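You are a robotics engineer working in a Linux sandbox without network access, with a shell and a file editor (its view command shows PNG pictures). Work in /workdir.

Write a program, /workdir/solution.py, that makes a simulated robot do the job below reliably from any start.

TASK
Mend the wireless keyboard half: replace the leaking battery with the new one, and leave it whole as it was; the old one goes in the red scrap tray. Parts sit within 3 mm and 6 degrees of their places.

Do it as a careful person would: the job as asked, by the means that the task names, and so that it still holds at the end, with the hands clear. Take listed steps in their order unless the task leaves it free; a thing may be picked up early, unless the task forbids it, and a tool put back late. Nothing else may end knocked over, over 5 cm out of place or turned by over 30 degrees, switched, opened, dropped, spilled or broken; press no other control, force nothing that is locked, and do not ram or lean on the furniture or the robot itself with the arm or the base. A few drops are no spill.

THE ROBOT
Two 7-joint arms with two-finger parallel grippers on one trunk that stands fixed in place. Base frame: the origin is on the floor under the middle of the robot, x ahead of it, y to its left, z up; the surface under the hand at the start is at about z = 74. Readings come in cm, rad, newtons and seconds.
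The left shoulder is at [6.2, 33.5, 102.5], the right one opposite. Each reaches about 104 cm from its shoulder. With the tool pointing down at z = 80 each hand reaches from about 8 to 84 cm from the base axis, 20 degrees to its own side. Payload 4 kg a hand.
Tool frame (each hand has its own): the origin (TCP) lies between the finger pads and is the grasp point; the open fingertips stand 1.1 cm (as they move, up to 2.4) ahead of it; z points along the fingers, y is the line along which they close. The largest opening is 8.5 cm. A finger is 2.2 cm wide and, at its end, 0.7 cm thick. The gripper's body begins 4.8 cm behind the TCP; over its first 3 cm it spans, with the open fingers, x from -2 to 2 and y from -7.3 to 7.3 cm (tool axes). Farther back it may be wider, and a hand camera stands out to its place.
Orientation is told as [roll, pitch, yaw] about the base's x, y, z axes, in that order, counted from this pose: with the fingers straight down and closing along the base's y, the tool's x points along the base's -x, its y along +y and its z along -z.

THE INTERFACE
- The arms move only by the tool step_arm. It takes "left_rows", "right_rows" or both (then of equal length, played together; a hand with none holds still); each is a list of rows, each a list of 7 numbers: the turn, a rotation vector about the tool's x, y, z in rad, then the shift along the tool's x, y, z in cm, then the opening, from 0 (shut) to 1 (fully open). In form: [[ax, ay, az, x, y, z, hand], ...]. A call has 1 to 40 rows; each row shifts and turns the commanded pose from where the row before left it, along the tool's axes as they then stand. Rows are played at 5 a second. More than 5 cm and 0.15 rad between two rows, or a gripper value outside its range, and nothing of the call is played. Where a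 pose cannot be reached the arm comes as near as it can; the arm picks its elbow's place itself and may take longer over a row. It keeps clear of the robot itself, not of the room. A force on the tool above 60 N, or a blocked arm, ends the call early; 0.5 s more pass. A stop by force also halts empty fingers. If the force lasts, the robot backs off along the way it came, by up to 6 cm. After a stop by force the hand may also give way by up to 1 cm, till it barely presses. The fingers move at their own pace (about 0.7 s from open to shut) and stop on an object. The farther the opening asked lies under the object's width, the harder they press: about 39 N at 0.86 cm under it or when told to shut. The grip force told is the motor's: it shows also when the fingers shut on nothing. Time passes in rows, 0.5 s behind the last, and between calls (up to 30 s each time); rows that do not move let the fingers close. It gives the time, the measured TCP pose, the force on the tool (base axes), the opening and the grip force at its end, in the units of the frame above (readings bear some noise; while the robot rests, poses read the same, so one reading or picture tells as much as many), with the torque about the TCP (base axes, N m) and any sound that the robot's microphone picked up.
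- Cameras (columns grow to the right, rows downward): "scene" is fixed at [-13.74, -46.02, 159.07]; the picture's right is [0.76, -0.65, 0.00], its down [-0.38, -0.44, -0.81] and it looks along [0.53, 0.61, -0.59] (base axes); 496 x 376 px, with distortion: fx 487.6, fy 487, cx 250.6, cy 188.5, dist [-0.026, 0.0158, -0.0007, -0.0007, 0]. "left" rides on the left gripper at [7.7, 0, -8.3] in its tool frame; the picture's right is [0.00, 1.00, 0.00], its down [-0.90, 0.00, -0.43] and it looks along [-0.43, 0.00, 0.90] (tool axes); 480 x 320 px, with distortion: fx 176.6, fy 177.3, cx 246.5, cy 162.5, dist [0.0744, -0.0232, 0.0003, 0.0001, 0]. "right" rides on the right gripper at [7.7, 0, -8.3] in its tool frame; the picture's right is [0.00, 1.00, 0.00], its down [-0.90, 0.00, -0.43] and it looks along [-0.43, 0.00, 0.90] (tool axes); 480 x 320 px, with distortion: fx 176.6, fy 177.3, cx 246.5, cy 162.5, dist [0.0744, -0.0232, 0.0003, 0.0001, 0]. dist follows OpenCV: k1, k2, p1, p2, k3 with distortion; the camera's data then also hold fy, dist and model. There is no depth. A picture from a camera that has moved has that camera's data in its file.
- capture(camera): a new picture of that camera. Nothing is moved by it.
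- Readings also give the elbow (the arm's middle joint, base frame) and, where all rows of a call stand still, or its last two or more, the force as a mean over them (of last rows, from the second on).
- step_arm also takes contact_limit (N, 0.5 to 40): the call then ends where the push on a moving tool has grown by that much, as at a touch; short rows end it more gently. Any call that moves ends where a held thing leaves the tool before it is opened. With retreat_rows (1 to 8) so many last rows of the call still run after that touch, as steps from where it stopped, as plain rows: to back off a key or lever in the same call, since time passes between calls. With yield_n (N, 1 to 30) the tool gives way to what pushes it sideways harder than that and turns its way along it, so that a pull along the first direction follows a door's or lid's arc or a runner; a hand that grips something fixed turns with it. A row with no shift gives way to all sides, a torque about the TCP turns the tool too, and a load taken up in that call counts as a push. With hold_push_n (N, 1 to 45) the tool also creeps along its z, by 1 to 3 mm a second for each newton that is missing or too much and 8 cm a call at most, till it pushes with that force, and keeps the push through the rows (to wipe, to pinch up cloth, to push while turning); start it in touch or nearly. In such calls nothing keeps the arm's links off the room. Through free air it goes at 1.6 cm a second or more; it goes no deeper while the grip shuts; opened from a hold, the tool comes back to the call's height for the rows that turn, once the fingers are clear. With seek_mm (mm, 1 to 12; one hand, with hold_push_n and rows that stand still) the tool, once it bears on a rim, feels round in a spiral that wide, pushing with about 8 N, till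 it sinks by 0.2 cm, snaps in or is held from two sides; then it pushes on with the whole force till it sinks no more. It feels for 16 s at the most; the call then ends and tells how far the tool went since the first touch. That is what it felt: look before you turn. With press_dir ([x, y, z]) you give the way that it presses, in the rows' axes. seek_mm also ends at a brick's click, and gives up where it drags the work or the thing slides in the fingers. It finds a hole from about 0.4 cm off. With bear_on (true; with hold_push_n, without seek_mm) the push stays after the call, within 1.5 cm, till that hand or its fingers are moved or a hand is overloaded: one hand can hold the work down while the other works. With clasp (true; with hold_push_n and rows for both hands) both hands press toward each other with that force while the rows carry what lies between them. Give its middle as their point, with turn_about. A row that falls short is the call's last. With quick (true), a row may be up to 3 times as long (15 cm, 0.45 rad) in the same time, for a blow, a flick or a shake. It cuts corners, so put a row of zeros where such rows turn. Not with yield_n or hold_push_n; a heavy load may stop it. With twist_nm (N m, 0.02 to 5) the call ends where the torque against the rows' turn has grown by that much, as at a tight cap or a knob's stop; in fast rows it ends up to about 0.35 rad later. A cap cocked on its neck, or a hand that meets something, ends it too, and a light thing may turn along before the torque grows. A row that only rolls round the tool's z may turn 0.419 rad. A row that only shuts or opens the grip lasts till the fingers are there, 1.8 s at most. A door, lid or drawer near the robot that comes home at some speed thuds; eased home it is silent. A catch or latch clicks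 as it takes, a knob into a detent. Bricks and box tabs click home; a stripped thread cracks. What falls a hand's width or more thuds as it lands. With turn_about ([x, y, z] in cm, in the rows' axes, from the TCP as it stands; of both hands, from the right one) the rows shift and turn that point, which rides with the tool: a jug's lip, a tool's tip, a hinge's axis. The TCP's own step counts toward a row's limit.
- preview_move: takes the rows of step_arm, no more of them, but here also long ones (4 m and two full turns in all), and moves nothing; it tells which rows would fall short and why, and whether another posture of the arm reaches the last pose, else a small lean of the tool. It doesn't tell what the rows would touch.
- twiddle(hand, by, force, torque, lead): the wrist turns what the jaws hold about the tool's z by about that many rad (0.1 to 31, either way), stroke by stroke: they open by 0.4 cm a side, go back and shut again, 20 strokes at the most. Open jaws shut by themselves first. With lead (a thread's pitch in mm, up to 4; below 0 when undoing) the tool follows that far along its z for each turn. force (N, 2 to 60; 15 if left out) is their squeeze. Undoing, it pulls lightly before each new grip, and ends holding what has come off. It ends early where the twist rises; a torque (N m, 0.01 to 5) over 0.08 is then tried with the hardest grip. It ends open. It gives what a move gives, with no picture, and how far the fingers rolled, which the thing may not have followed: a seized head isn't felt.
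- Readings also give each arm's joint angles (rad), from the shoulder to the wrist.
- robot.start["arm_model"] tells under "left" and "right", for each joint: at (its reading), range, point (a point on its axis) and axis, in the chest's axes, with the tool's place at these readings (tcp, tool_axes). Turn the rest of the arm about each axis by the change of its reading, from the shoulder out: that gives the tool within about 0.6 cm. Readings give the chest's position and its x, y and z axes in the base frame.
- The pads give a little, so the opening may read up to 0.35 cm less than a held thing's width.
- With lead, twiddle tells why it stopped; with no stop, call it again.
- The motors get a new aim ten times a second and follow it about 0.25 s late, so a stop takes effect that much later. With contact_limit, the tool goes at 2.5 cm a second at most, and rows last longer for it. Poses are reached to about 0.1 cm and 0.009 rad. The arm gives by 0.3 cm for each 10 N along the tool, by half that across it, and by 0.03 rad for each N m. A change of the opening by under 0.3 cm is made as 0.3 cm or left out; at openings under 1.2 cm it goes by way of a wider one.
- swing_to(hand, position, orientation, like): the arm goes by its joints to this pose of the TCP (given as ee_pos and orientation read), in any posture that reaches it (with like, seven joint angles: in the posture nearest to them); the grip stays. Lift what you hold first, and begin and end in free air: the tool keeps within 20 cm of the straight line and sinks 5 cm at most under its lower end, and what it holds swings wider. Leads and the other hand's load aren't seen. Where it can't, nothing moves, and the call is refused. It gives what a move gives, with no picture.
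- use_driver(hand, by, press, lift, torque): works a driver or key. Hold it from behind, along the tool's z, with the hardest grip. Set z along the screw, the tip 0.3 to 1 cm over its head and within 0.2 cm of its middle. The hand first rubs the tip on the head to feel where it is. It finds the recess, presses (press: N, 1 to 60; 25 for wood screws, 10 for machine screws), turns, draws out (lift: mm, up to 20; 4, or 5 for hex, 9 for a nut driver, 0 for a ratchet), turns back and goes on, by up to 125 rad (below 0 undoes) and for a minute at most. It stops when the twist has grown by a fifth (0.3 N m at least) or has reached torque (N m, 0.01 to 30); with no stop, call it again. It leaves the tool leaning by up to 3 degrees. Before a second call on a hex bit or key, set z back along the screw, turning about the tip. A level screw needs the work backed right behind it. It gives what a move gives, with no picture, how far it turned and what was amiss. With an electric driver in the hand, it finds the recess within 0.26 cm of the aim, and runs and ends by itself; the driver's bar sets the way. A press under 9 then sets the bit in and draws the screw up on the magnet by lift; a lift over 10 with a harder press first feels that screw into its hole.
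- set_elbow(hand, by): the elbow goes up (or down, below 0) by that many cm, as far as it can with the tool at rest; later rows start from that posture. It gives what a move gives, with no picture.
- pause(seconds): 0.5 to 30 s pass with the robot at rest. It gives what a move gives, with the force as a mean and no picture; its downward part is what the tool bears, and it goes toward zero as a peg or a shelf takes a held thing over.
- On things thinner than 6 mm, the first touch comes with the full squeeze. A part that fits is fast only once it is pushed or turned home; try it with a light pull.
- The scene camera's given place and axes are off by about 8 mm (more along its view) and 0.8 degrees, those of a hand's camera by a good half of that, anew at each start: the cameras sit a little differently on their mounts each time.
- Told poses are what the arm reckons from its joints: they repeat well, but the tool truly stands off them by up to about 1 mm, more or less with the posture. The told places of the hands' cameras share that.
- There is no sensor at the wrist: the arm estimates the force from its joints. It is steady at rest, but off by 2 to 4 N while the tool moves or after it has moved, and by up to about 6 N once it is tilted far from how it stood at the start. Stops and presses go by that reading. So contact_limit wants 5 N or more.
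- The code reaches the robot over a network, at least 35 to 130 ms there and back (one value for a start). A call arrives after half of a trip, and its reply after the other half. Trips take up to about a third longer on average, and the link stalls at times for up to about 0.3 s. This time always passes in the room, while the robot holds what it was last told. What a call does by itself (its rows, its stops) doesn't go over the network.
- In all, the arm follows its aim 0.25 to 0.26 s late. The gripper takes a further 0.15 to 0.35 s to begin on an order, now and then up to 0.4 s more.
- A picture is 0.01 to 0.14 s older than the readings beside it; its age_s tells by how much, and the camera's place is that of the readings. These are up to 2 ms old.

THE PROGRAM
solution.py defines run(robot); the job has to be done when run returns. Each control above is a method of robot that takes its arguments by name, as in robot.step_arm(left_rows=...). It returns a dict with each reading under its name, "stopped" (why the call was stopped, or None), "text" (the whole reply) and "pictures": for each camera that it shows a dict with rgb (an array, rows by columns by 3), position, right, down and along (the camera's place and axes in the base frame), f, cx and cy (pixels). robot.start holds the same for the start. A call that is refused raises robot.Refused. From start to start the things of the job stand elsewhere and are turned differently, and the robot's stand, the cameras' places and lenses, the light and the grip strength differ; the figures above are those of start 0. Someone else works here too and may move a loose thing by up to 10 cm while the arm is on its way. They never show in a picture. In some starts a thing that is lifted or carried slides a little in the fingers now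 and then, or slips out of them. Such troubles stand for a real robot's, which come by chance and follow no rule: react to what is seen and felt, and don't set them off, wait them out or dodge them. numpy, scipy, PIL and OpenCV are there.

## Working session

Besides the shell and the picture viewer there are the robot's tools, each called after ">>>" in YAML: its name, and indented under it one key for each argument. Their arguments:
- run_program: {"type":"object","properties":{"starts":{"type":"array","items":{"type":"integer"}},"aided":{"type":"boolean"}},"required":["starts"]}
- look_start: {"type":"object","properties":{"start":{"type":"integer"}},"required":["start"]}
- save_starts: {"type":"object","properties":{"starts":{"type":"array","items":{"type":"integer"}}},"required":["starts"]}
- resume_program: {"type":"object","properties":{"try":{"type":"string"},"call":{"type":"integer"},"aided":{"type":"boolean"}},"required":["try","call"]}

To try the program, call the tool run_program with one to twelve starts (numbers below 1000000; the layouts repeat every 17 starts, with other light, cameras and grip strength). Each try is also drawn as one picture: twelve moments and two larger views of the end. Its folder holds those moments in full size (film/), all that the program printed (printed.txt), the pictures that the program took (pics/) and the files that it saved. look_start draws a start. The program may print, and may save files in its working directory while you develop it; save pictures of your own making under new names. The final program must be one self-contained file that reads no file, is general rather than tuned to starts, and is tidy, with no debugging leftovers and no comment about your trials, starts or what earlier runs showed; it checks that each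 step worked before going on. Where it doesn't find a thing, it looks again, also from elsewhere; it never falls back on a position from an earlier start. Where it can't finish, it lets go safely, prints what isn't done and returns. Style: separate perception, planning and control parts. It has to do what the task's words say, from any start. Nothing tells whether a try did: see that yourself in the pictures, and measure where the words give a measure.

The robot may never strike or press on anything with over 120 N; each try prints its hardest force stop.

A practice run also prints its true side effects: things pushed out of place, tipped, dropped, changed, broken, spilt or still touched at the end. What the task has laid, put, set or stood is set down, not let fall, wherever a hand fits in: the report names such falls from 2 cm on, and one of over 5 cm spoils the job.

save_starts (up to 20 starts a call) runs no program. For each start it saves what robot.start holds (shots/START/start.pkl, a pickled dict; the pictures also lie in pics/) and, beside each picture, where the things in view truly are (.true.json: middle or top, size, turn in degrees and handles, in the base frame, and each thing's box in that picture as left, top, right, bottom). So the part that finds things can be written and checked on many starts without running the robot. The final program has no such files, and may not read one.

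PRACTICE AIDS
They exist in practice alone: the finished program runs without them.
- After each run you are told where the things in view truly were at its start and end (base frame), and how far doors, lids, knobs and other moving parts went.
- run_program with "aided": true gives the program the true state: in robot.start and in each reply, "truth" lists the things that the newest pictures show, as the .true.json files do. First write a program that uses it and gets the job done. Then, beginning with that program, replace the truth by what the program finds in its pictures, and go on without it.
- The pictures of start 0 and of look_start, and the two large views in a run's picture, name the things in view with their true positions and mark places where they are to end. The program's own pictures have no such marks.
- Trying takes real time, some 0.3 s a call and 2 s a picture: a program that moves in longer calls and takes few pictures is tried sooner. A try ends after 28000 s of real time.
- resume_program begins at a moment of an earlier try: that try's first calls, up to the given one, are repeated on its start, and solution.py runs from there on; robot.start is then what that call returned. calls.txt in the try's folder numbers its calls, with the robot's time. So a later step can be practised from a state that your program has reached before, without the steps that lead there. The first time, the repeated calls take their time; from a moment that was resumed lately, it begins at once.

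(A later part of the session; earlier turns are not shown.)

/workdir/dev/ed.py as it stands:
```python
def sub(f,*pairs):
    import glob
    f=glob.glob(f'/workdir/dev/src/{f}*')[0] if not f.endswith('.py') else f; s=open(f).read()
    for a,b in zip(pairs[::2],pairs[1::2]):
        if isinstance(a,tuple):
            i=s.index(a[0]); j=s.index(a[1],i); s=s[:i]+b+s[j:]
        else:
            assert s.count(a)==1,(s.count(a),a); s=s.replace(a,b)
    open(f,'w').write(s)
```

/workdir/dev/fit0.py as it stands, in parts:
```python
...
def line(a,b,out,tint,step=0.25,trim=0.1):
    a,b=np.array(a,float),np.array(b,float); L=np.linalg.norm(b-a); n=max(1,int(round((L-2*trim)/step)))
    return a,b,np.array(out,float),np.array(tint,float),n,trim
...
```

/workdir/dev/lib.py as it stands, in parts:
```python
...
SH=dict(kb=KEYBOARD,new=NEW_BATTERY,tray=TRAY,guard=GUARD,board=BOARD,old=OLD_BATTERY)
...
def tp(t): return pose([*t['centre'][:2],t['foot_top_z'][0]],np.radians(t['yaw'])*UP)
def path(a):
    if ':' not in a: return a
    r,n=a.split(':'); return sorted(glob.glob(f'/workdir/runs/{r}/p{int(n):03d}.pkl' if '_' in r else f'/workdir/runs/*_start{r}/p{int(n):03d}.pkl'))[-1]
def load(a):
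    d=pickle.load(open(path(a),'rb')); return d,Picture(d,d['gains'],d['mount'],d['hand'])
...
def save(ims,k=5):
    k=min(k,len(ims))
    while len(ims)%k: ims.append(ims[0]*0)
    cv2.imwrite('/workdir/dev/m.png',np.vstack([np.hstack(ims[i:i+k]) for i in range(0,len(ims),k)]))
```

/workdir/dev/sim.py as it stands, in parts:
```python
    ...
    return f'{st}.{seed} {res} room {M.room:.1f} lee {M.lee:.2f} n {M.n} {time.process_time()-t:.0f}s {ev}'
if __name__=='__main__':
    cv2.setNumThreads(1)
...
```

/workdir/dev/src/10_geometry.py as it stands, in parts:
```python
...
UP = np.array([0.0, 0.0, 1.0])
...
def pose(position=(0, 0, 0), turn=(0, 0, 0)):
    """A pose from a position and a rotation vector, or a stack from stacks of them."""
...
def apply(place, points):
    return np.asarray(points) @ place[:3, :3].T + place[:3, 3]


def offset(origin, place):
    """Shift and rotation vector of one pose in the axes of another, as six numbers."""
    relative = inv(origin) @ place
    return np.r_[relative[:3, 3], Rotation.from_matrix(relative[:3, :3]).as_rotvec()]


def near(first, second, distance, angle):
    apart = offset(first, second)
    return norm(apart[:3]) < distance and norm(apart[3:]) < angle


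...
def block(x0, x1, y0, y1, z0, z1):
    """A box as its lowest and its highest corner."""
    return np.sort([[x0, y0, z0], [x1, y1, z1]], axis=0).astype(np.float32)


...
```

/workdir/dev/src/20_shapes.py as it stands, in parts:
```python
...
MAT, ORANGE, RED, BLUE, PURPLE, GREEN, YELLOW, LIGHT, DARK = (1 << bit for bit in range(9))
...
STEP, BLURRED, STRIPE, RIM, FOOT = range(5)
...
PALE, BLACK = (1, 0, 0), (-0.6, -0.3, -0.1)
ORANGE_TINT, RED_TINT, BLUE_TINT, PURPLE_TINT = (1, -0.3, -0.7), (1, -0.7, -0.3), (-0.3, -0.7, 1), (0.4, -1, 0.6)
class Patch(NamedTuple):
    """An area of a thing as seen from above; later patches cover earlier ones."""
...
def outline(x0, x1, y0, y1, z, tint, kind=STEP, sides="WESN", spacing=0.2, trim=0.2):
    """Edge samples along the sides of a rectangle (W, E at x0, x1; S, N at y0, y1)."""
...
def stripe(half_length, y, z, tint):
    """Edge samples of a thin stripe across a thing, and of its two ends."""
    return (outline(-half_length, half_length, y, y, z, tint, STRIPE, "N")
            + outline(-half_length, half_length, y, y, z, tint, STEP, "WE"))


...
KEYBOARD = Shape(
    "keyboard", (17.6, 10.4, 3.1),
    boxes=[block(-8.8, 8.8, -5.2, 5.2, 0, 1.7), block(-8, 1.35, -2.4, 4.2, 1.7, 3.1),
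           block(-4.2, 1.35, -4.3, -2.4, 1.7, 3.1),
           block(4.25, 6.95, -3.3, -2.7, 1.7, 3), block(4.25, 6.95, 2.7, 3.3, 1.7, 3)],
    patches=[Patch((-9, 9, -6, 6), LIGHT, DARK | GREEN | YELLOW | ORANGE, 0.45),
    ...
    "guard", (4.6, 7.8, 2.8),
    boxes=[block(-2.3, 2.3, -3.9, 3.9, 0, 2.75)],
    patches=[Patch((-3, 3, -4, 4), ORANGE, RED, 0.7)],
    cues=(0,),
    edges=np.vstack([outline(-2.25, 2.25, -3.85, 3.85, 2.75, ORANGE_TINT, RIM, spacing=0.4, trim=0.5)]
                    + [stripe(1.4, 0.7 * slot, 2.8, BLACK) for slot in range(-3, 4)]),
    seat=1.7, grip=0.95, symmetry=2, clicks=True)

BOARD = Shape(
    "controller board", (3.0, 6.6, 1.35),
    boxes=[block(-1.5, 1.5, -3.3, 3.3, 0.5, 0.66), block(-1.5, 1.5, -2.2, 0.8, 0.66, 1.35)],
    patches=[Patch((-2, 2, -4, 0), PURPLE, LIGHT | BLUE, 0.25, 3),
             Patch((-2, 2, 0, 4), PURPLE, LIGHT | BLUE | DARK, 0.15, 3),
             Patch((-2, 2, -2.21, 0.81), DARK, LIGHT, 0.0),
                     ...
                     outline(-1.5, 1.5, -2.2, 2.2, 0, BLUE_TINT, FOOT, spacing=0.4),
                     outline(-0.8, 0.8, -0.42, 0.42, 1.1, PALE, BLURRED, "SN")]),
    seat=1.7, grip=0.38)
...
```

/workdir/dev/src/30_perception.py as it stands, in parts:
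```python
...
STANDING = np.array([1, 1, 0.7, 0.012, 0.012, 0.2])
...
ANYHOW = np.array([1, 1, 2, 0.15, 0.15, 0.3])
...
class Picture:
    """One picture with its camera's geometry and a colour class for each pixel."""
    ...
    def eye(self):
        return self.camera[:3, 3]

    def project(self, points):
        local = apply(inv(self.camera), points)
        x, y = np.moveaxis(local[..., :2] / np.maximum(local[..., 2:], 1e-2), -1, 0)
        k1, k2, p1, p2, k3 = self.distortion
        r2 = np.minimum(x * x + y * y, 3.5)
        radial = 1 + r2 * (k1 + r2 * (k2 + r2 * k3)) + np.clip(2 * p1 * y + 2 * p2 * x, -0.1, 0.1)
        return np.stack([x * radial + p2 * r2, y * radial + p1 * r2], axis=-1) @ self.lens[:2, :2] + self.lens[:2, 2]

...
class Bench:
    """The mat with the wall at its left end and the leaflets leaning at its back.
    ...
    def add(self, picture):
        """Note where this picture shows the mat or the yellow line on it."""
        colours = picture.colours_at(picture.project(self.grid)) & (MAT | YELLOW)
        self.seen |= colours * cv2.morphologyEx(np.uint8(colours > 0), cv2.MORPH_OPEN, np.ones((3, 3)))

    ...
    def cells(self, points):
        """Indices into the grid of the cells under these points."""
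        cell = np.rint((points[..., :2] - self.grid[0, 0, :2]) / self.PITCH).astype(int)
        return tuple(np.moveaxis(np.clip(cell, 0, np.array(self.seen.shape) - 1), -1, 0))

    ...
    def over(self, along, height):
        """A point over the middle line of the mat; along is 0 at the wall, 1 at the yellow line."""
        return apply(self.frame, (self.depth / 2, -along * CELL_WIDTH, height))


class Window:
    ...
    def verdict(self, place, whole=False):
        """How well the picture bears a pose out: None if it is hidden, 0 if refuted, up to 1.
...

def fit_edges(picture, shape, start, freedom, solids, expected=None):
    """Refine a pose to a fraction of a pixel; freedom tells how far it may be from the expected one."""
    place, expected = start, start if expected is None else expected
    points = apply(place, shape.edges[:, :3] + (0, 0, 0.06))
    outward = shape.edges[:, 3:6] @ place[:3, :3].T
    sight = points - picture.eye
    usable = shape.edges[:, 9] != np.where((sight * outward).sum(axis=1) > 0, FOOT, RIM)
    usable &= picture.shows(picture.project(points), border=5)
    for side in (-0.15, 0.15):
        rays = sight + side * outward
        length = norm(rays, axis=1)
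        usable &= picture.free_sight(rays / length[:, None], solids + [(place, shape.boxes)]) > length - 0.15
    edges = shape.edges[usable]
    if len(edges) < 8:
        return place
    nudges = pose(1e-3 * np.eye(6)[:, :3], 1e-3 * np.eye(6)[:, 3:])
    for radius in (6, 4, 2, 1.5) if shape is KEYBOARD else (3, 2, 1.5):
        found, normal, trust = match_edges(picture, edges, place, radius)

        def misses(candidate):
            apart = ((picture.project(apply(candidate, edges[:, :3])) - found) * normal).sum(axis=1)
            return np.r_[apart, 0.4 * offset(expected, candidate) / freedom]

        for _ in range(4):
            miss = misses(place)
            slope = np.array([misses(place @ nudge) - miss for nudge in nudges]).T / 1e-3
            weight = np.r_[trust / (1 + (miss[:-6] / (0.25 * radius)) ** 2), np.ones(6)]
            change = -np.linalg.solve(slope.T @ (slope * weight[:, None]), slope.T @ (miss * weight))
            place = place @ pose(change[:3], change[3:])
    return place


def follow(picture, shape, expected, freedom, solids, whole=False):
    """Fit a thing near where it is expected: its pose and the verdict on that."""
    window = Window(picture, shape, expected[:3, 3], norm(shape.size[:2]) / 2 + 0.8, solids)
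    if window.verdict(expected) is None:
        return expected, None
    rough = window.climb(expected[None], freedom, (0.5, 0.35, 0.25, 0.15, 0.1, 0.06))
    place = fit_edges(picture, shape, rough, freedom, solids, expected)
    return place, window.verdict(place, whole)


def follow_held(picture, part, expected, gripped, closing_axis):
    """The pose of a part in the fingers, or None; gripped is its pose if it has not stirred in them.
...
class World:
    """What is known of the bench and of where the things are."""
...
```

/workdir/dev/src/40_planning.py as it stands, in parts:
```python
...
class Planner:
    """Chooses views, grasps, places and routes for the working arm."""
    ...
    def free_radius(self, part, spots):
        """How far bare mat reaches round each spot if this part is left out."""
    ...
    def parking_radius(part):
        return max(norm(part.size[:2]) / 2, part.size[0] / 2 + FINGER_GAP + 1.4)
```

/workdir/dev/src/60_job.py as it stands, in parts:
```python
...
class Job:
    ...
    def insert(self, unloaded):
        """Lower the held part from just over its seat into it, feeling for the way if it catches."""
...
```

>>> run_program:
  starts: [0,2,3,5,6,8,15,16]
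  aided: true

```text
start 0: the program ran to its end; ended at 386 s after 247 calls; force stops 0; side effects: none; picture: runs/016_start0/film.png
truly, at the start (base frame, cm): wireless keyboard half middle [54.0, 21.4, 75.5], turned -78.0 degrees; new battery middle [57.4, 43.4, 74.5], turned -102.0 degrees; controller guard middle [55.1, 15.9, 77.1], turned -78.0 degrees; red scrap tray top [55.0, 5.0, 74.4], turned -90.0 degrees; macro pad board middle [46.8, -17.0, 76.4], turned -89.0 degrees; board rest middle [51.5, -17.0, 74.7], turned -90.0 degrees; four-key switch plate middle [56.2, -17.0, 75.7], turned -91.0 degrees; red scrap tray middle [55.0, 5.0, 75.2], turned -90.0 degrees; battery leaflet middle [73.7, 22.5, 87.3], turned -90.0 degrees; macro pad base middle [55.0, -37.5, 75.7], turned -90.0 degrees; macro pad leaflet middle [73.7, -35.5, 87.3], turned -90.0 degrees
truly, at the end (base frame, cm): wireless keyboard half middle [54.0, 21.4, 75.5], turned -78.0 degrees; controller guard middle [55.1, 16.0, 77.1], turned -78.0 degrees; leaking battery middle [55.0, 5.1, 74.9], turned -91.0 degrees; red scrap tray top [55.0, 5.0, 74.4], turned -90.0 degrees; red scrap tray middle [55.0, 5.0, 75.2], turned -90.0 degrees; battery leaflet middle [73.7, 22.5, 87.3], turned -90.0 degrees; macro pad base middle [55.0, -37.5, 75.7], turned -90.0 degrees; macro pad leaflet middle [73.7, -35.5, 87.3], turned -90.0 degrees; four-key switch plate middle [56.2, -17.0, 75.7], turned -91.0 degrees; board rest middle [51.5, -17.0, 74.7], turned -90.0 degrees; macro pad board middle [46.8, -17.0, 76.4], turned -89.0 degrees
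The battery is replaced and the keyboard is whole.

start 2: the program ran to its end; ended at 729 s after 386 calls; force stops 0; side effects: none; picture: runs/016_start2/film.png
truly, at the start (base frame, cm): wireless keyboard half middle [52.7, 21.1, 75.5], turned -97.0 degrees; new battery middle [55.0, 40.9, 74.5], turned 10.0 degrees; controller guard middle [52.0, 15.5, 77.1], turned -97.0 degrees; red scrap tray top [60.0, 5.0, 74.4], turned -90.0 degrees; macro pad board middle [51.8, -17.0, 76.4], turned -89.0 degrees; board rest middle [56.5, -17.0, 74.7], turned -90.0 degrees; red scrap tray middle [60.0, 5.0, 75.2], turned -90.0 degrees; four-key switch plate middle [61.2, -17.0, 75.7], turned -91.0 degrees
truly, at the end (base frame, cm): wireless keyboard half middle [52.0, 20.9, 75.5], turned -101.0 degrees; new battery middle [51.0, 15.4, 76.2], turned -101.0 degrees; controller board middle [61.5, 15.7, 74.7], turned -101.0 degrees; controller guard middle [49.4, 6.7, 75.4], turned -97.0 degrees; leaking battery middle [60.0, 5.0, 74.9], turned -89.0 degrees; red scrap tray top [60.0, 5.0, 74.4], turned -90.0 degrees; red scrap tray middle [60.0, 5.0, 75.2], turned -90.0 degrees; battery leaflet middle [78.4, 26.0, 87.3], turned -89.0 degrees; macro pad base middle [60.0, -37.5, 75.7], turned -90.0 degrees; four-key switch plate middle [61.2, -17.0, 75.7], turned -91.0 degrees; board rest middle [56.5, -17.0, 74.7], turned -90.0 degrees; macro pad board middle [51.8, -17.0, 76.4], turned -89.0 degrees; macro pad leaflet middle [78.7, -35.5, 87.3], turned -90.0 degrees
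Stopped: the controller board did not go into its seat. Not done: click the controller board back on; click the guard back on.

start 3: the program ran to its end; ended at 106 s after 49 calls; force stops 0; side effects: none; picture: runs/016_start3/film.png
truly, at the start (base frame, cm): wireless keyboard half middle [49.3, 27.0, 75.5], turned -60.0 degrees; new battery middle [55.4, 45.9, 74.5], turned 100.0 degrees; controller guard middle [52.1, 22.1, 77.1], turned -60.0 degrees; red scrap tray top [55.0, 10.0, 74.4], turned -90.0 degrees; macro pad board middle [46.8, -12.0, 76.4], turned -89.0 degrees; board rest middle [51.5, -12.0, 74.7], turned -90.0 degrees; four-key switch plate middle [56.2, -12.0, 75.7], turned -91.0 degrees; red scrap tray middle [55.0, 10.0, 75.2], turned -90.0 degrees; battery leaflet middle [71.1, 30.7, 87.3], turned -91.0 degrees
truly, at the end (base frame, cm): wireless keyboard half middle [49.3, 26.9, 75.5], turned -60.0 degrees; new battery middle [55.4, 45.9, 74.5], turned 100.0 degrees; controller board middle [52.2, 22.1, 77.4], turned -60.0 degrees; controller guard middle [43.3, 14.7, 75.4], turned -60.0 degrees; red scrap tray top [55.0, 10.0, 74.4], turned -90.0 degrees; red scrap tray middle [55.0, 10.0, 75.2], turned -90.0 degrees; battery leaflet middle [71.1, 30.7, 87.3], turned -91.0 degrees; macro pad base middle [55.0, -32.5, 75.7], turned -90.0 degrees; macro pad leaflet middle [73.7, -30.5, 87.3], turned -90.0 degrees; macro pad board middle [46.8, -12.0, 76.4], turned -89.0 degrees; four-key switch plate middle [56.2, -12.0, 75.7], turned -91.0 degrees; board rest middle [51.5, -12.0, 74.7], turned -90.0 degrees
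Stopped: there is no free place for the controller board. Not done: take the controller board off; put the leaking battery in the scrap tray; put the new battery in; click the controller board back on; click the guard back on.

start 5: the program ran to its end; ended at 104 s after 47 calls; force stops 0; side effects: none; picture: runs/016_start5/film.png
truly, at the start (base frame, cm): wireless keyboard half middle [73.5, -9.3, 75.5], turned -143.0 degrees; new battery middle [88.2, -10.7, 74.5], turned 175.0 degrees; controller guard middle [69.0, -12.7, 77.1], turned -143.0 degrees; red scrap tray top [74.7, -26.9, 74.4], turned 40.0 degrees; macro pad board middle [49.4, -38.0, 76.4], turned -134.0 degrees; board rest middle [52.7, -41.4, 74.7], turned -135.0 degrees; four-key switch plate middle [56.0, -44.7, 75.7], turned -136.0 degrees; macro pad base middle [40.7, -58.3, 75.7], turned -135.0 degrees; macro pad leaflet middle [55.3, -70.1, 87.3], turned -135.0 degrees; red scrap tray middle [74.7, -26.9, 75.2], turned 40.0 degrees
truly, at the end (base frame, cm): wireless keyboard half middle [73.5, -9.3, 75.5], turned -143.0 degrees; new battery middle [88.2, -10.7, 74.5], turned 175.0 degrees; controller board middle [69.0, -12.8, 77.4], turned -143.0 degrees; controller guard middle [62.3, -20.3, 75.4], turned -143.0 degrees; leaking battery middle [69.0, -12.7, 76.2], turned -143.0 degrees; red scrap tray top [74.7, -26.9, 74.4], turned 40.0 degrees; red scrap tray middle [74.7, -26.9, 75.2], turned 40.0 degrees; battery leaflet middle [95.9, -28.7, 87.3], turned -135.0 degrees; macro pad board middle [49.4, -38.0, 76.4], turned -134.0 degrees; board rest middle [52.7, -41.4, 74.7], turned -135.0 degrees; four-key switch plate middle [56.0, -44.7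, 75.7], turned -136.0 degrees
Stopped: there is no free place for the controller board. Not done: take the controller board off; put the leaking battery in the scrap tray; put the new battery in; click the controller board back on; click the guard back on.

start 6: the program ran to its end; ended at 117 s after 51 calls; force stops 0; side effects: none; picture: runs/016_start6/film.png
truly, at the start (base frame, cm): wireless keyboard half middle [57.8, 22.8, 75.5], turned -67.0 degrees; new battery middle [61.7, 40.9, 74.5], turned 75.0 degrees; controller guard middle [60.0, 17.6, 77.1], turned -67.0 degrees; red scrap tray top [60.0, 5.0, 74.4], turned -90.0 degrees; battery leaflet middle [78.1, 22.8, 87.3], turned -90.0 degrees; macro pad board middle [51.8, -17.0, 76.4], turned -89.0 degrees; red scrap tray middle [60.0, 5.0, 75.2], turned -90.0 degrees; board rest middle [56.5, -17.0, 74.7], turned -90.0 degrees; four-key switch plate middle [61.2, -17.0, 75.7], turned -91.0 degrees
truly, at the end (base frame, cm): wireless keyboard half middle [57.8, 22.8, 75.5], turned -67.0 degrees; new battery middle [61.7, 40.9, 74.5], turned 75.0 degrees; controller board middle [60.0, 17.6, 77.4], turned -67.0 degrees; controller guard middle [49.0, 14.9, 75.4], turned -68.0 degrees; leaking battery middle [60.0, 17.6, 76.2], turned -67.0 degrees; red scrap tray top [60.0, 5.0, 74.4], turned -90.0 degrees; battery leaflet middle [78.1, 22.8, 87.3], turned -90.0 degrees; red scrap tray middle [60.0, 5.0, 75.2], turned -90.0 degrees; macro pad base middle [60.0, -37.5, 75.7], turned -90.0 degrees; four-key switch plate middle [61.2, -17.0, 75.7], turned -91.0 degrees; macro pad leaflet middle [78.7, -35.5, 87.3], turned -90.0 degrees; board rest middle [56.5,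 -17.0, 74.7], turned -90.0 degrees; macro pad board middle [51.8, -17.0, 76.4], turned -89.0 degrees
Stopped: there is no free place for the controller board. Not done: take the controller board off; put the leaking battery in the scrap tray; put the new battery in; click the controller board back on; click the guard back on.

start 8: the program ran to its end; ended at 107 s after 51 calls; force stops 0; side effects: none; picture: runs/016_start8/film.png
truly, at the start (base frame, cm): wireless keyboard half middle [55.0, 23.9, 75.5], turned -80.0 degrees; new battery middle [45.5, 41.6, 74.5], turned 88.0 degrees; controller guard middle [56.0, 18.4, 77.1], turned -80.0 degrees; red scrap tray top [60.0, 5.0, 74.4], turned -90.0 degrees; macro pad board middle [51.8, -17.0, 76.4], turned -89.0 degrees; board rest middle [56.5, -17.0, 74.7], turned -90.0 degrees; red scrap tray middle [60.0, 5.0, 75.2], turned -90.0 degrees; four-key switch plate middle [61.2, -17.0, 75.7], turned -91.0 degrees
truly, at the end (base frame, cm): wireless keyboard half middle [55.0, 23.9, 75.5], turned -80.0 degrees; new battery middle [45.5, 41.6, 74.5], turned 88.0 degrees; controller board middle [56.0, 18.5, 77.4], turned -80.0 degrees; controller guard middle [49.4, 8.5, 75.4], turned -79.0 degrees; red scrap tray top [60.0, 5.0, 74.4], turned -90.0 degrees; red scrap tray middle [60.0, 5.0, 75.2], turned -90.0 degrees; battery leaflet middle [78.0, 23.7, 87.3], turned -92.0 degrees; macro pad base middle [60.0, -37.5, 75.7], turned -90.0 degrees; macro pad board middle [51.8, -17.0, 76.4], turned -89.0 degrees; macro pad leaflet middle [78.7, -35.5, 87.3], turned -90.0 degrees; board rest middle [56.5, -17.0, 74.7], turned -90.0 degrees; four-key switch plate middle [61.2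, -17.0, 75.7], turned -91.0 degrees
Stopped: there is no free place for the controller board. Not done: take the controller board off; put the leaking battery in the scrap tray; put the new battery in; click the controller board back on; click the guard back on.

start 15: the program ran to its end; ended at 160 s after 107 calls; force stops 0; side effects: none; picture: runs/016_start15/film.png
truly, at the start (base frame, cm): wireless keyboard half middle [53.3, 26.2, 75.5], turned -65.0 degrees; new battery middle [48.6, 43.9, 74.5], turned 35.0 degrees; controller guard middle [55.6, 21.1, 77.1], turned -65.0 degrees; red scrap tray top [55.0, 5.0, 74.4], turned -90.0 degrees; red scrap tray middle [55.0, 5.0, 75.2], turned -90.0 degrees; macro pad board middle [46.8, -17.0, 76.4], turned -89.0 degrees; board rest middle [51.5, -17.0, 74.7], turned -90.0 degrees; four-key switch plate middle [56.2, -17.0, 75.7], turned -91.0 degrees; battery leaflet middle [73.7, 22.5, 87.3], turned -90.0 degrees
truly, at the end (base frame, cm): wireless keyboard half middle [53.3, 26.2, 75.5], turned -65.0 degrees; new battery middle [48.6, 43.9, 74.5], turned 35.0 degrees; controller guard middle [45.4, 16.4, 75.4], turned -65.0 degrees; leaking battery middle [45.6, 6.0, 74.5], turned -91.0 degrees; red scrap tray top [55.1, 4.7, 74.4], turned -92.0 degrees; red scrap tray middle [55.1, 4.7, 75.2], turned -92.0 degrees; macro pad base middle [55.0, -37.5, 75.7], turned -90.0 degrees; macro pad leaflet middle [73.7, -35.5, 87.3], turned -90.0 degrees; macro pad board middle [46.8, -17.0, 76.4], turned -89.0 degrees; board rest middle [51.5, -17.0, 74.7], turned -90.0 degrees; four-key switch plate middle [56.2, -17.0, 75.7], turned -91.0 degrees; battery leaflet middle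 [73.7, 22.5, 87.3], turned -90.0 degrees
Stopped: a part slipped out of the fingers. Not done: put the leaking battery in the scrap tray; put the new battery in; click the controller board back on; click the guard back on.

start 16: the program ran to its end; ended at 111 s after 51 calls; force stops 0; side effects: none; picture: runs/016_start16/film.png
truly, at the start (base frame, cm): wireless keyboard half middle [50.9, 22.1, 75.5], turned -118.0 degrees; new battery middle [53.8, 37.2, 74.5], turned -44.0 degrees; controller guard middle [48.3, 17.2, 77.1], turned -118.0 degrees; red scrap tray top [55.0, 5.0, 74.4], turned -90.0 degrees; macro pad board middle [46.8, -17.0, 76.4], turned -89.0 degrees; board rest middle [51.5, -17.0, 74.7], turned -90.0 degrees; red scrap tray middle [55.0, 5.0, 75.2], turned -90.0 degrees; four-key switch plate middle [56.2, -17.0, 75.7], turned -91.0 degrees; battery leaflet middle [71.8, 17.6, 87.3], turned -89.0 degrees
truly, at the end (base frame, cm): wireless keyboard half middle [50.9, 22.1, 75.5], turned -118.0 degrees; new battery middle [53.8, 37.2, 74.5], turned -44.0 degrees; controller board middle [48.3, 17.2, 77.4], turned -118.0 degrees; controller guard middle [44.3, 8.6, 75.4], turned -118.0 degrees; leaking battery middle [48.3, 17.2, 76.2], turned -118.0 degrees; red scrap tray top [55.0, 5.0, 74.4], turned -90.0 degrees; red scrap tray middle [55.0, 5.0, 75.2], turned -90.0 degrees; battery leaflet middle [71.8, 17.6, 87.3], turned -89.0 degrees; macro pad base middle [55.0, -37.5, 75.7], turned -90.0 degrees; macro pad leaflet middle [73.7, -35.5, 87.3], turned -90.0 degrees; macro pad board middle [46.8, -17.0, 76.4], turned -89.0 degrees; board rest middle [51.5, -17.0, 74.7], turned -90.0 degrees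; four-key switch plate middle [56.2, -17.0, 75.7], turned -91.0 degrees
Stopped: there is no free place for the controller board. Not done: take the controller board off; put the leaking battery in the scrap tray; put the new battery in; click the controller board back on; click the guard back on.
```

```bash
cd /workdir/dev && export OMP_NUM_THREADS=1 OPENBLAS_NUM_THREADS=1 && cat > bare.py <<'E'
exec(open('/workdir/dev/lib.py').read())
ims=[]
for r in sys.argv[1:]:
    L=[load(f) for f in sorted(glob.glob(f'/workdir/runs/{r}/p*.pkl'))[:14]]; d=L[-1][0]
    for _,p in L: p.mount=d['mount']
    b=Bench([p for _,p in L[:5]],d['level']); [b.add(p) for _,p in L[5:]]
    im=np.zeros(b.seen.shape+(3,),np.uint8); im[b.bare]=(90,90,0); im[b.seen&MAT>0]=(160,160,0); im[b.seen&YELLOW>0]=(0,200,200)
    for k,P in d['places'].items():
        s=SH[k].size; c=np.array(b.cells(apply(P,[(-s[0]/2,-s[1]/2,0),(s[0]/2,-s[1]/2,0),(s[0]/2,s[1]/2,0),(-s[0]/2,s[1]/2,0)])))[::-1].T; cv2.polylines(im,[np.int32(c)],True,(0,0,255))
    c=np.array(b.cells(apply(b.frame,[(5,-8,0),(b.depth-3.5,-8,0),(b.depth-3.5,-62,0),(5,-62,0)])))[::-1].T; cv2.polylines(im,[np.int32(c)],True,(255,255,255))
    W=World(b); W.places={SH[k]:v for k,v in d['places'].items()}; P=Planner.__new__(Planner); P.world=W
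    im[P.free_radius(BOARD,b.grid)>P.parking_radius(BOARD)]=(0,255,0)
    cx,cy=b.cells(b.over(.6,0)); ims.append(cv2.resize(cv2.getRectSubPix(im,(220,220),(float(cy),float(cx)))[::-1,::-1],None,fx=2,fy=2,interpolation=0))
save(ims)
E
python3 bare.py 016_start3 016_start5 016_start6; grep -E "!!|hold|CHECK" ../runs/016_start3/log.txt | cut -c1-170 | head -6
```

```text
 28    50   hold guard [ 0.02  0.01  0.04  0.14  0.25 -0.2 ] err [0.02 0.14 0.19 0.27 0.4  0.14] tilt 0 seat [-0.01  0.06  3.22  0.25  0.36 -0.2 ] 
 30    52   hold guard [ 0.02 -0.    0.02  0.07  0.06  0.07] err [-0.04  0.12  0.25  0.34  0.46  0.21] tilt 0  
 35    60 CHECK guard - True   False
 45    70   hold board [-0.   -0.03  0.27  0.35 -0.17  0.05] err [ 0.01  0.04  0.5   0.41 -0.    0.17] tilt 0 seat [ 0.06 -0.    1.72  0.47 -0.17 -0.07] SLID
 45    70 !! Setback there is no free place for the controller board
 45    70 !! Setback there is no free place for the controller board
```

View /workdir/dev/m.png

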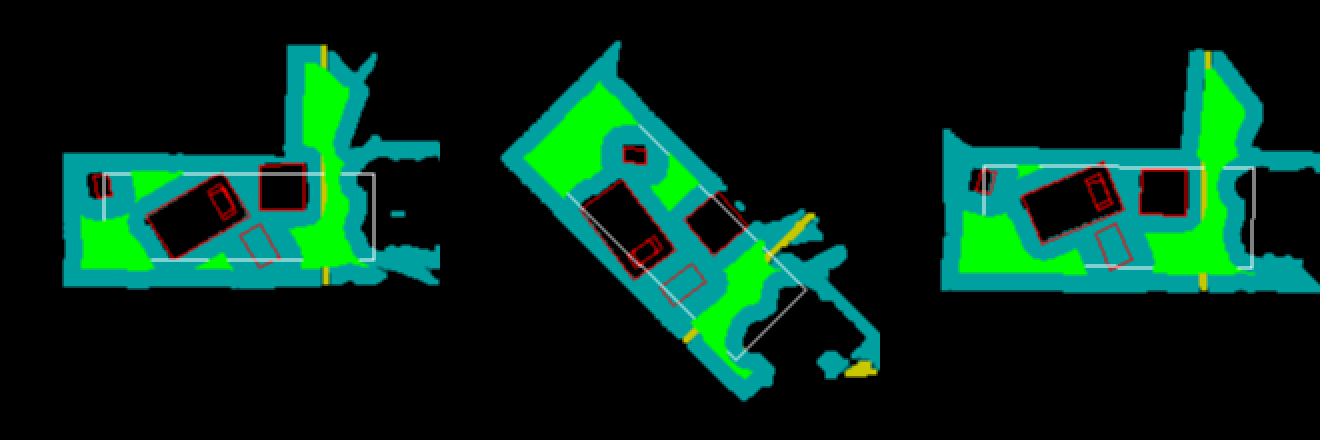

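```bash
cd /workdir/dev && export OMP_NUM_THREADS=1 OPENBLAS_NUM_THREADS=1 && cat > data.py <<'E'
exec(open('/workdir/dev/lib.py').read())
def known(n,runs='01[4-9]*'):
    """pictures with the part's pose known from the keyboard"""
    sh=SH[n]
    for f in sorted(glob.glob(f'/workdir/runs/{runs}/p*.pkl')):
        d=pickle.load(open(f,'rb'))
        if np.allclose(d['mount'],np.eye(4)) or d['held']!='-' or n not in d['truth']: continue
        K=tp(d['truth']['kb']); inn=lambda m: m in d['truth'] and norm(offset(K@pose((5.6,0,SH[m].seat)),tp(d['truth'][m]))[:3])<.15
        if not inn(n) or any(inn(m) for m in dict(guard=[],board=['guard']).get(n,['guard','board'])): continue
        p=Picture(d,d['gains'],d['mount'],d['hand']); F,v=follow(p,KEYBOARD,d['places']['kb'],STANDING,[(K@pose((5.6,0,sh.seat)),sh.boxes)])
        if v: yield f,d,p,F@pose((5.6,0,sh.seat))
def ortho(p,P,z,w,h,s=50):
    g=np.stack(np.meshgrid(np.arange(-w*s,w*s+1)/s,np.arange(h*s,-h*s-1,-1)/s,[z]),-1)[:,:,0]
    return cv2.remap(p.rgb,np.float32(p.project(apply(P,g))),None,cv2.INTER_CUBIC)
E
cat > /tmp/a.py <<'E'
exec(open('/workdir/dev/data.py').read())
L=[(apply(inv(P),p.eye),f,p,P) for f,d,p,P in known('board')]
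ims=[]
for sg in (1,-1):
    S=[l for l in L if l[0][1]*sg>5 and abs(l[0][0])<2 and l[0][2]<14]; print(len(S),np.mean([l[0] for l in S],0),[l[1][14:-4] for l in S[:3]])
    for z in (.66,1.35):
        im=np.uint8(np.clip(np.mean([ortho(p,P,z,2.4,5.6,60) for _,_,p,P in S],0)[:,:,::-1]/1.3,0,1)**.6*255).copy()
        for y in range(-5,6): cv2.line(im,(0,336-60*y),(22,336-60*y),(0,255,0)); cv2.putText(im,str(y),(24,340-60*y),0,.4,(0,255,0))
        cv2.rectangle(im,(144-90,336-198),(144+90,336+198),(0,255,255)); cv2.rectangle(im,(144-43,336-160),(144+43,336-74),(0,0,255))
        ims.append(im)
save(ims)
E
python3 /tmp/a.py
```

```text
19 [ 0.2   7.47 12.94] ['015_start1/p038', '015_start1/p040', '016_start0/p040']
6 [ 0.11 -9.45 12.95] ['014_start5/p039', '015_start1/p173', '015_start1/p178']
```

View /workdir/dev/m.png

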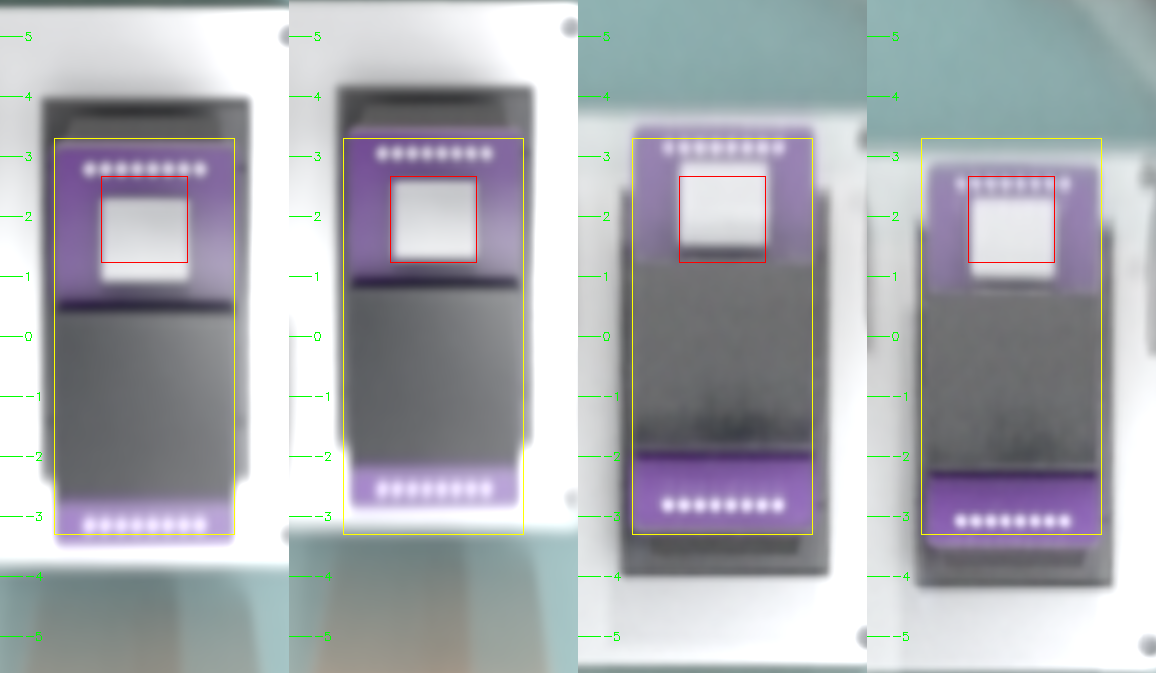

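```bash
cd /workdir/dev && export OMP_NUM_THREADS=1 OPENBLAS_NUM_THREADS=1 && cat > /tmp/e.py <<'E'
import sys; sys.path.insert(0,'/workdir/dev')
from ed import sub
sub('20',('    boxes=[block(-1.5, 1.5, -3.3, 3.3, 0.5','    seat=2.6'),'''    boxes=[block(-1.5, 1.5, -3.3, 3.3, 0.74, 0.9), block(-1.4, 1.4, -2.2, 0.8, 0.9, 1.35),
           block(-0.7, 0.7, 1.1, 2.5, 0.9, 1.07)],
    patches=[Patch((-2, 2, -4, 0), PURPLE, LIGHT | BLUE, 0.25, 3),
             Patch((-2, 2, 0, 4), PURPLE, LIGHT | BLUE | DARK, 0.15, 3),
             Patch((-2, 2, -2.21, 0.81), DARK, LIGHT | PURPLE, 0.0),
             Patch((-0.71, 0.71, 1.09, 2.51), LIGHT | DARK, 0, 0.4, 2)],
    cues=(1, 0),
    edges=np.vstack([outline(-1.5, 1.5, -3.3, -2.2, 0.9, PURPLE_TINT, RIM, "WES"),
                     outline(-1.5, 1.5, 0.8, 3.3, 0.9, PURPLE_TINT, RIM, "WEN"),
                     outline(-1.5, 1.5, -3.3, 3.3, 0.74, PURPLE_TINT, FOOT, "SN"),
                     outline(-0.7, 0.7, 1.1, 2.5, 1.07, PALE, spacing=0.15),
                     stripe(1.0, -2.9, 0.92, PALE), stripe(1.0, 2.9, 0.92, PALE)]),
''')
E
python3 /tmp/e.py; cat >> data.py <<'E'
def held(n,runs='01[5-9]*'):
    for f in sorted(glob.glob(f'/workdir/runs/{runs}/p*.pkl')):
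        d=pickle.load(open(f,'rb'))
        if d['held']==n: yield f,d,Picture(d,d['gains'],d['mount'],d['hand']),d['hand'][0]@inv(d['first'])
def lying(n,runs='01[4-9]*'):
    for f in sorted(glob.glob(f'/workdir/runs/{runs}/p*.pkl')):
        d=pickle.load(open(f,'rb'))
        if np.allclose(d['mount'],np.eye(4)) or d['held']==n or n not in d['places'] or n not in d['truth'] or d['truth'][n]['foot_top_z'][0]>74.05: continue
        p=Picture(d,d['gains'],d['mount'],d['hand']); P=d['places'][n]
        if norm(P[:3,3]-p.eye)<19 and near(P,tp(d['truth'][n]),.6,.1): yield f,d,p,P
def table(n,src):
    sh=SH[n]; G={}; keep={}
    global match_edges
    m0=match_edges
    def m1(p,e,P,r): keep['e']=e; return m0(p,e,P,r)
    match_edges=m1
    for f,d,p,P in src:
        sol=[(v,SH[k].boxes) for k,v in d['places'].items() if k==d['held']!=n]
        keep.clear(); F=fit_edges(p,sh,P,np.array([1,1,1e-4,1e-5,1e-5,.1]),sol)
        if not keep: continue
        o=offset(P,F)
        if src.__name__=='lying': P=F
        e=keep['e']; found,nm,tr=m0(p,e,P,2); u=lambda dd:(p.project(apply(P,e[:,:3]+dd))*nm).sum(1)
        r=(found*nm).sum(1)-u(0); jo=(u(.01*e[:,3:6])-u(0))/.01; jz=(u(.01*UP)-u(0))/.01
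        for i in range(len(e)):
            key=(int(e[i,9]),'WESN'[int(e[i,3]>.5)+2*int(abs(e[i,4])>.5)+int(e[i,4]>.5)],round(e[i,0] if abs(e[i,3])>.5 else e[i,1],2),round(e[i,2],2),round(e[i,6],1))
            G.setdefault(key,{}).setdefault(f,[]).append((r[i]/jo[i],jz[i]/jo[i],tr[i]))
    match_edges=m0
    for k,v in sorted(G.items()):
        A=np.array([np.median(x,0) for x in v.values()]); A=A[A[:,2]>.15]
        if len(A)<5: continue
        c=np.linalg.lstsq(np.r_[np.c_[np.ones(len(A)),A[:,1]],[[0,.3]]],np.r_[A[:,0],0],rcond=None)[0]
        print(n,*k,'n',len(A),f'res {A[:,0].mean():.3f} sd {A[:,0].std():.3f} slope {A[:,1].mean():.2f}±{A[:,1].std():.2f} out {c[0]:.3f} dz {c[1]:.2f} trust {A[:,2].mean():.1f}')
E
cat > /tmp/a.py <<'E'
exec(open('/workdir/dev/data.py').read())
table('board',known('board')); table('new',lying('new')); table('guard',known('guard'))
E
python3 /tmp/a.py
```

```text
board 0 E 0.7 1.07 1.0 n 32 res 0.013 sd 0.039 slope -0.04±0.27 out 0.018 dz 0.11 trust 1.0
board 0 E 1.0 0.92 1.0 n 34 res 0.008 sd 0.023 slope -0.04±0.29 out 0.008 dz 0.02 trust 1.0
board 0 N 2.5 1.07 1.0 n 32 res -0.015 sd 0.070 slope 0.00±0.64 out -0.015 dz 0.06 trust 1.0
board 0 S 1.1 1.07 1.0 n 26 res -0.056 sd 0.039 slope 0.35±0.43 out -0.075 dz 0.05 trust 1.0
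board 0 W -1.0 0.92 1.0 n 32 res -0.009 sd 0.029 slope 0.19±0.27 out -0.017 dz 0.04 trust 1.0
board 0 W -0.7 1.07 1.0 n 32 res -0.003 sd 0.047 slope 0.16±0.27 out -0.024 dz 0.13 trust 1.0
board 2 N -2.9 0.92 1.0 n 33 res -0.020 sd 0.048 slope -0.39±0.64 out -0.022 dz -0.01 trust 1.0
board 2 N 2.9 0.92 1.0 n 27 res -0.010 sd 0.028 slope -0.11±0.57 out -0.010 dz -0.00 trust 1.0
board 3 E 1.5 0.9 0.4 n 30 res 0.019 sd 0.019 slope 0.11±0.03 out 0.022 dz -0.04 trust 0.6
board 3 N 3.3 0.9 0.4 n 9 res 0.009 sd 0.062 slope 0.98±0.27 out -0.078 dz 0.09 trust 0.6
board 3 S -3.3 0.9 0.4 n 21 res 0.022 sd 0.050 slope 0.89±0.06 out 0.135 dz -0.13 trust 0.9
board 3 W -1.5 0.9 0.4 n 32 res -0.007 sd 0.029 slope 0.23±0.27 out -0.017 dz 0.04 trust 0.7
board 4 N 3.3 0.74 0.4 n 22 res -0.080 sd 0.022 slope -0.34±0.03 out -0.086 dz -0.02 trust 0.8
board 4 S -3.3 0.74 0.4 n 11 res -0.017 sd 0.039 slope -0.31±0.10 out 0.025 dz 0.14 trust 0.9
new 0 E 1.5 1.1 1.0 n 18 res -0.006 sd 0.014 slope -0.26±0.54 out -0.009 dz -0.01 trust 1.0
new 0 N 2.2 1.1 1.0 n 18 res -0.011 sd 0.014 slope 0.09±0.44 out -0.010 dz -0.01 trust 1.0
new 0 S 1.3 1.1 1.0 n 18 res -0.018 sd 0.021 slope -0.01±0.44 out -0.017 dz 0.04 trust 1.0
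new 0 W -1.5 1.1 1.0 n 18 res -0.007 sd 0.008 slope 0.52±0.60 out -0.011 dz 0.01 trust 1.0
new 1 N 0.42 1.1 1.0 n 17 res -0.093 sd 0.047 slope -0.03±0.42 out -0.092 dz 0.07 trust 1.0
new 1 S -0.42 1.1 1.0 n 18 res 0.073 sd 0.037 slope 0.13±0.43 out 0.065 dz 0.06 trust 1.0
new 3 E 1.5 1.1 -0.3 n 9 res -0.010 sd 0.009 slope 0.12±0.03 out -0.008 dz -0.02 trust 1.0
new 3 S -2.2 1.1 -0.3 n 15 res -0.019 sd 0.017 slope 0.44±0.31 out -0.019 dz 0.00 trust 0.9
new 3 W -1.5 1.1 -0.3 n 18 res -0.004 sd 0.014 slope 0.52±0.60 out -0.013 dz 0.02 trust 1.0
guard 0 E 1.4 2.8 -0.6 n 26 res 0.010 sd 0.016 slope 0.10±0.03 out 0.003 dz 0.07 trust 1.0
guard 0 W -1.4 2.8 -0.6 n 26 res -0.007 sd 0.015 slope 0.15±0.02 out -0.012 dz 0.04 trust 1.0
guard 2 N -2.1 2.8 -0.6 n 26 res -0.015 sd 0.033 slope -0.29±0.66 out -0.004 dz 0.04 trust 1.0
guard 2 N -1.4 2.8 -0.6 n 26 res -0.015 sd 0.032 slope -0.23±0.66 out -0.005 dz 0.04 trust 1.0
guard 2 N -0.7 2.8 -0.6 n 26 res -0.010 sd 0.033 slope -0.17±0.66 out -0.002 dz 0.04 trust 1.0
guard 2 N 0.0 2.8 -0.6 n 26 res -0.009 sd 0.037 slope -0.10±0.66 out -0.003 dz 0.05 trust 1.0
guard 2 N 0.7 2.8 -0.6 n 26 res -0.008 sd 0.035 slope -0.04±0.66 out -0.006 dz 0.05 trust 1.0
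guard 2 N 1.4 2.8 -0.6 n 26 res -0.005 sd 0.032 slope 0.02±0.66 out -0.006 dz 0.04 trust 1.0
guard 2 N 2.1 2.8 -0.6 n 26 res -0.002 sd 0.033 slope 0.08±0.66 out -0.006 dz 0.04 trust 1.0
guard 3 E 2.25 2.75 1.0 n 26 res 0.042 sd 0.017 slope 0.17±0.03 out 0.034 dz 0.05 trust 1.0
guard 3 N 3.85 2.75 1.0 n 11 res 0.077 sd 0.030 slope 0.99±0.07 out 0.122 dz -0.04 trust 1.0
guard 3 S -3.85 2.75 1.0 n 15 res 0.089 sd 0.017 slope 1.00±0.06 out 0.023 dz 0.07 trust 1.0
guard 3 W -2.25 2.75 1.0 n 26 res 0.017 sd 0.016 slope 0.22±0.02 out 0.015 dz 0.01 trust 1.0
```

```bash
cd /workdir/dev && export OMP_NUM_THREADS=1 OPENBLAS_NUM_THREADS=1 && cat > /tmp/e.py <<'E'
import sys; sys.path.insert(0,'/workdir/dev')
from ed import sub
sub('20',('    edges=np.vstack([outline(-1.5, 1.5, -3.3, -2.2','                     stripe(1.0, -2.9'),'''    edges=np.vstack([outline(-1.5, 1.5, -3.29, -2.2, 0.9, PURPLE_TINT, STEP, "WES"),
                     outline(-1.5, 1.5, 0.8, 3.29, 0.9, PURPLE_TINT, STEP, "WEN"),
                     outline(-0.7, 0.7, 1.15, 2.5, 1.1, PALE, spacing=0.15),
''',
'boxes=[block(-2.3, 2.3, -3.9, 3.9, 0, 2.75)]','boxes=[block(-2.3, 2.3, -3.9, 3.9, 0, 2.8)]',
('    edges=np.vstack([outline(-2.25','    seat=1.7, grip=0.95'),'''    edges=np.vstack([outline(-2.27, 2.27, -3.88, 3.88, 2.8, ORANGE_TINT, RIM, spacing=0.3, trim=0.5),
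                     outline(-2.3, 2.3, -3.9, 3.9, 0, ORANGE_TINT, FOOT, spacing=0.3, trim=0.5)]
                    + [stripe(1.4, 0.7 * slot, 2.83, BLACK) for slot in range(-3, 4)]),
''','outline(-0.8, 0.8, -0.42, 0.42, 1.1','outline(-0.8, 0.8, -0.49, 0.33, 1.12')
sub('30','''    for side in (-0.15, 0.15):
        rays = sight + side * outward
''','''    for side in (-0.15 * (shape.edges[:, 9:] != FOOT), 0.15):
        rays = sight + side * outward
''',
'''def fit_edges(picture, shape, start, freedom, solids, expected=None):
    """Refine a pose to a fraction of a pixel; freedom tells how far it may be from the expected one."""
    place, expected = start, start if expected is None else expected
''','''def fit_edges(picture, shape, place, expected, freedom, solids):
    """Refine a pose to a fraction of a pixel; freedom tells how far it may be from the expected one.

    Returns the pose and how many edge samples bear it out.
    """
''','''    if len(edges) < 8:
        return place
''','''    if len(edges) < 8:
        return place, 0
''','''            place = place @ pose(change[:3], change[3:])
    return place
''','''            place = place @ pose(change[:3], change[3:])
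    return place, weight[:-6].sum()
''','''    place = fit_edges(picture, shape, rough, freedom, solids, expected)
    return place, window.verdict(place, whole)
''','''    fits = [fit_edges(picture, shape, start, expected, freedom, solids) for start in (rough, expected)]
    place, _ = max(fits, key=lambda fit: (bool(window.verdict(fit[0])), fit[1]))
    return place, window.verdict(place, whole)
''')
sub('data.py','F=fit_edges(p,sh,P,np.array([1,1,1e-4,1e-5,1e-5,.1]),sol)','F=fit_edges(p,sh,P,P,np.array([1,1,1e-4,1e-5,1e-5,.1]),sol)[0]')
E
python3 /tmp/e.py; cat > t4.py <<'E'
exec(open('/workdir/dev/data.py').read())
from multiprocessing import Pool
K=np.array([1,1,1,57,57,57])
def job(a):
    kind,n=a; sh=SH[n]; R={1:[],-1:[],0:[]}; bad=[]; out=[]
    for f,d,p,P in globals()[kind](n,*sys.argv[2:]):
        if kind=='held': F=follow_held(p,sh,P,P,0 if d['across'] else 1)
        else:
            F,v=follow(p,sh,P,ANYHOW,[(P@pose((-5.6,0,-sh.seat)),KEYBOARD.boxes)] if kind=='known' else [(v,SH[k].boxes) for k,v in d['places'].items() if k!=n])
            if v is None: continue
            F=F if v else None
        nm=f[14:].replace('/p',':')[:-4]
        if F is None: bad.append(nm); continue
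        e=apply(inv(P),p.eye); o=offset(P,F)*K; R[int(np.sign(e[1]))*(abs(e[1])>abs(e[0]))].append(o)
        if norm(o[1:3])>.25: out.append(f'{nm}{o[1:4]}')
    return '\n'.join([f'{kind} {n} side {k} n {len(v)} med {np.median(v,0)} sd {np.std(v,0)}' for k,v in R.items() if v])+f'\n   refuted {len(bad)} {bad[:5]} far {len(out)} {out[:4]}'
if __name__=='__main__':
    for r in Pool(2).imap(job,[a.split('.') for a in sys.argv[1].split(',')]): print(r)
E
cat > /tmp/a.py <<'E'
exec(open('/workdir/dev/data.py').read())
table('new',lying('new')); table('guard',known('guard'))
E
python3 /tmp/a.py | grep -E "^\w+ 4"; python3 t4.py held.board,known.board,held.new,known.new,held.guard,known.guard,held.old,known.old
```

```text
new 4 E 1.5 0.0 -0.3 n 8 res -0.149 sd 0.036 slope -0.63±0.44 out -0.104 dz 0.07 trust 0.8
new 4 N 2.2 0.0 -0.3 n 6 res -0.040 sd 0.040 slope -0.40±0.06 out 0.011 dz 0.13 trust 0.6
guard 4 N 3.9 0.0 1.0 n 5 res -0.097 sd 0.022 slope -0.26±0.02 out -0.097 dz 0.00 trust 0.3
guard 4 S -3.9 0.0 1.0 n 7 res -0.042 sd 0.011 slope -0.25±0.03 out -0.040 dz 0.01 trust 0.8
held board side 1 n 93 med [-0.01  0.   -0.31 -0.87 -0.03  0.02] sd [0.03 0.02 0.12 0.65 0.36 0.24]
held board side -1 n 8 med [ 0.11 -0.03 -0.09  0.47 -0.57  0.43] sd [0.04 0.02 0.08 0.25 0.32 0.24]
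   refuted 0 [] far 65 ['016_start0:128[ 0.02 -0.56 -1.65]', '016_start0:130[ 0.04 -0.57 -1.35]', '016_start0:133[ 0.02 -0.56 -1.56]', '016_start0:136[ 0.03 -0.56 -1.26]']
known board side 1 n 21 med [ 0.01 -0.03  0.   -0.02  0.33 -0.06] sd [0.01 0.05 0.08 0.6  0.39 0.21]
known board side -1 n 8 med [ 0.02 -0.03  0.08 -0.12 -0.21 -0.07] sd [0.01 0.11 0.12 0.85 0.48 0.06]
known board side 0 n 4 med [-0.02 -0.02  0.01 -0.18 -0.39  0.31] sd [0.15 0.05 0.24 0.4  0.53 0.14]
   refuted 0 [] far 5 ['014_start5:037[-0.14  0.26 -1.49]', '015_start1:040[-0.14 -0.21 -1.36]', '015_start1:178[ 0.24 -0.12  0.74]', '016_start16:037[ 0.09 -0.53 -0.77]']
held new side 1 n 15 med [-0.01 -0.02 -0.08 -0.79 -0.6   0.26] sd [0.07 0.04 0.13 2.34 0.89 0.38]
held new side -1 n 2 med [-0.1   0.02 -0.01 -1.12 -0.2   0.63] sd [0.01 0.   0.01 0.02 0.05 0.06]
held new side 0 n 4 med [-0.12  0.09 -0.02 -0.6   2.85 -0.08] sd [0.01 0.1  0.06 0.24 1.04 0.37]
   refuted 1 ['015_start1:130'] far 2 ['016_start2:134[ 0.01 -0.26  4.5 ]', '016_start2:136[ 0.05 -0.26  4.49]']
known new side 1 n 6 med [ 0.01 -0.03  0.01  0.36 -0.03  0.39] sd [0.01 0.09 0.08 1.38 0.27 0.3 ]
known new side -1 n 2 med [-0.14  0.28 -0.53  1.44 -0.83 -0.11] sd [0.19 0.23 0.42 0.85 2.07 0.96]
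   refuted 1 ['015_start1:133'] far 1 ['015_start1:144[ 0.52 -0.95  2.29]']
held guard side 1 n 18 med [ 0.02 -0.    0.    0.1   0.05 -0.09] sd [0.05 0.01 0.03 0.17 0.31 0.25]
held guard side -1 n 12 med [ 0.01  0.01  0.   -0.25  0.06  0.06] sd [0.05 0.01 0.07 0.29 0.17 0.08]
   refuted 0 [] far 0 []
known guard side 1 n 15 med [ 0.02 -0.03 -0.02 -0.11 -0.19  0.17] sd [0.01 0.03 0.04 0.2  0.19 0.12]
known guard side -1 n 11 med [ 0.01  0.01  0.    0.04 -0.05 -0.08] sd [0.01 0.02 0.02 0.1  0.26 0.02]
   refuted 0 [] far 0 []
held old side 1 n 6 med [ 0.04 -0.01 -0.05 -0.97  0.04 -0.  ] sd [0.06 0.04 0.06 1.01 0.18 0.17]
held old side 0 n 1 med [-0.02 -0.08 -0.01 -0.01  0.47  0.9 ] sd [0. 0. 0. 0. 0. 0.]
   refuted 1 ['015_start1:060'] far 0 []
known old side 1 n 7 med [ 0.04  0.05 -0.08  2.07 -0.77  0.38] sd [0.08 0.07 0.21 2.16 0.76 0.54]
known old side -1 n 2 med [ 0.02 -0.1   0.18 -3.77  2.53  1.4 ] sd [0.   0.06 0.08 0.16 1.34 0.69]
known old side 0 n 2 med [-0.11 -0.08 -0.16  0.47  0.44 -0.31] sd [0.11 0.08 0.16 0.47 0.44 0.31]
   refuted 2 ['015_start1:054', '015_start1:056'] far 4 ['014_start5:053[-0.16  0.27 -3.92]', '015_start1:051[-0.15 -0.32  0.93]', '016_start15:052[-0.12 -0.43  1.  ]', '016_start15:055[ 0.11  0.31 -1.23]']
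```

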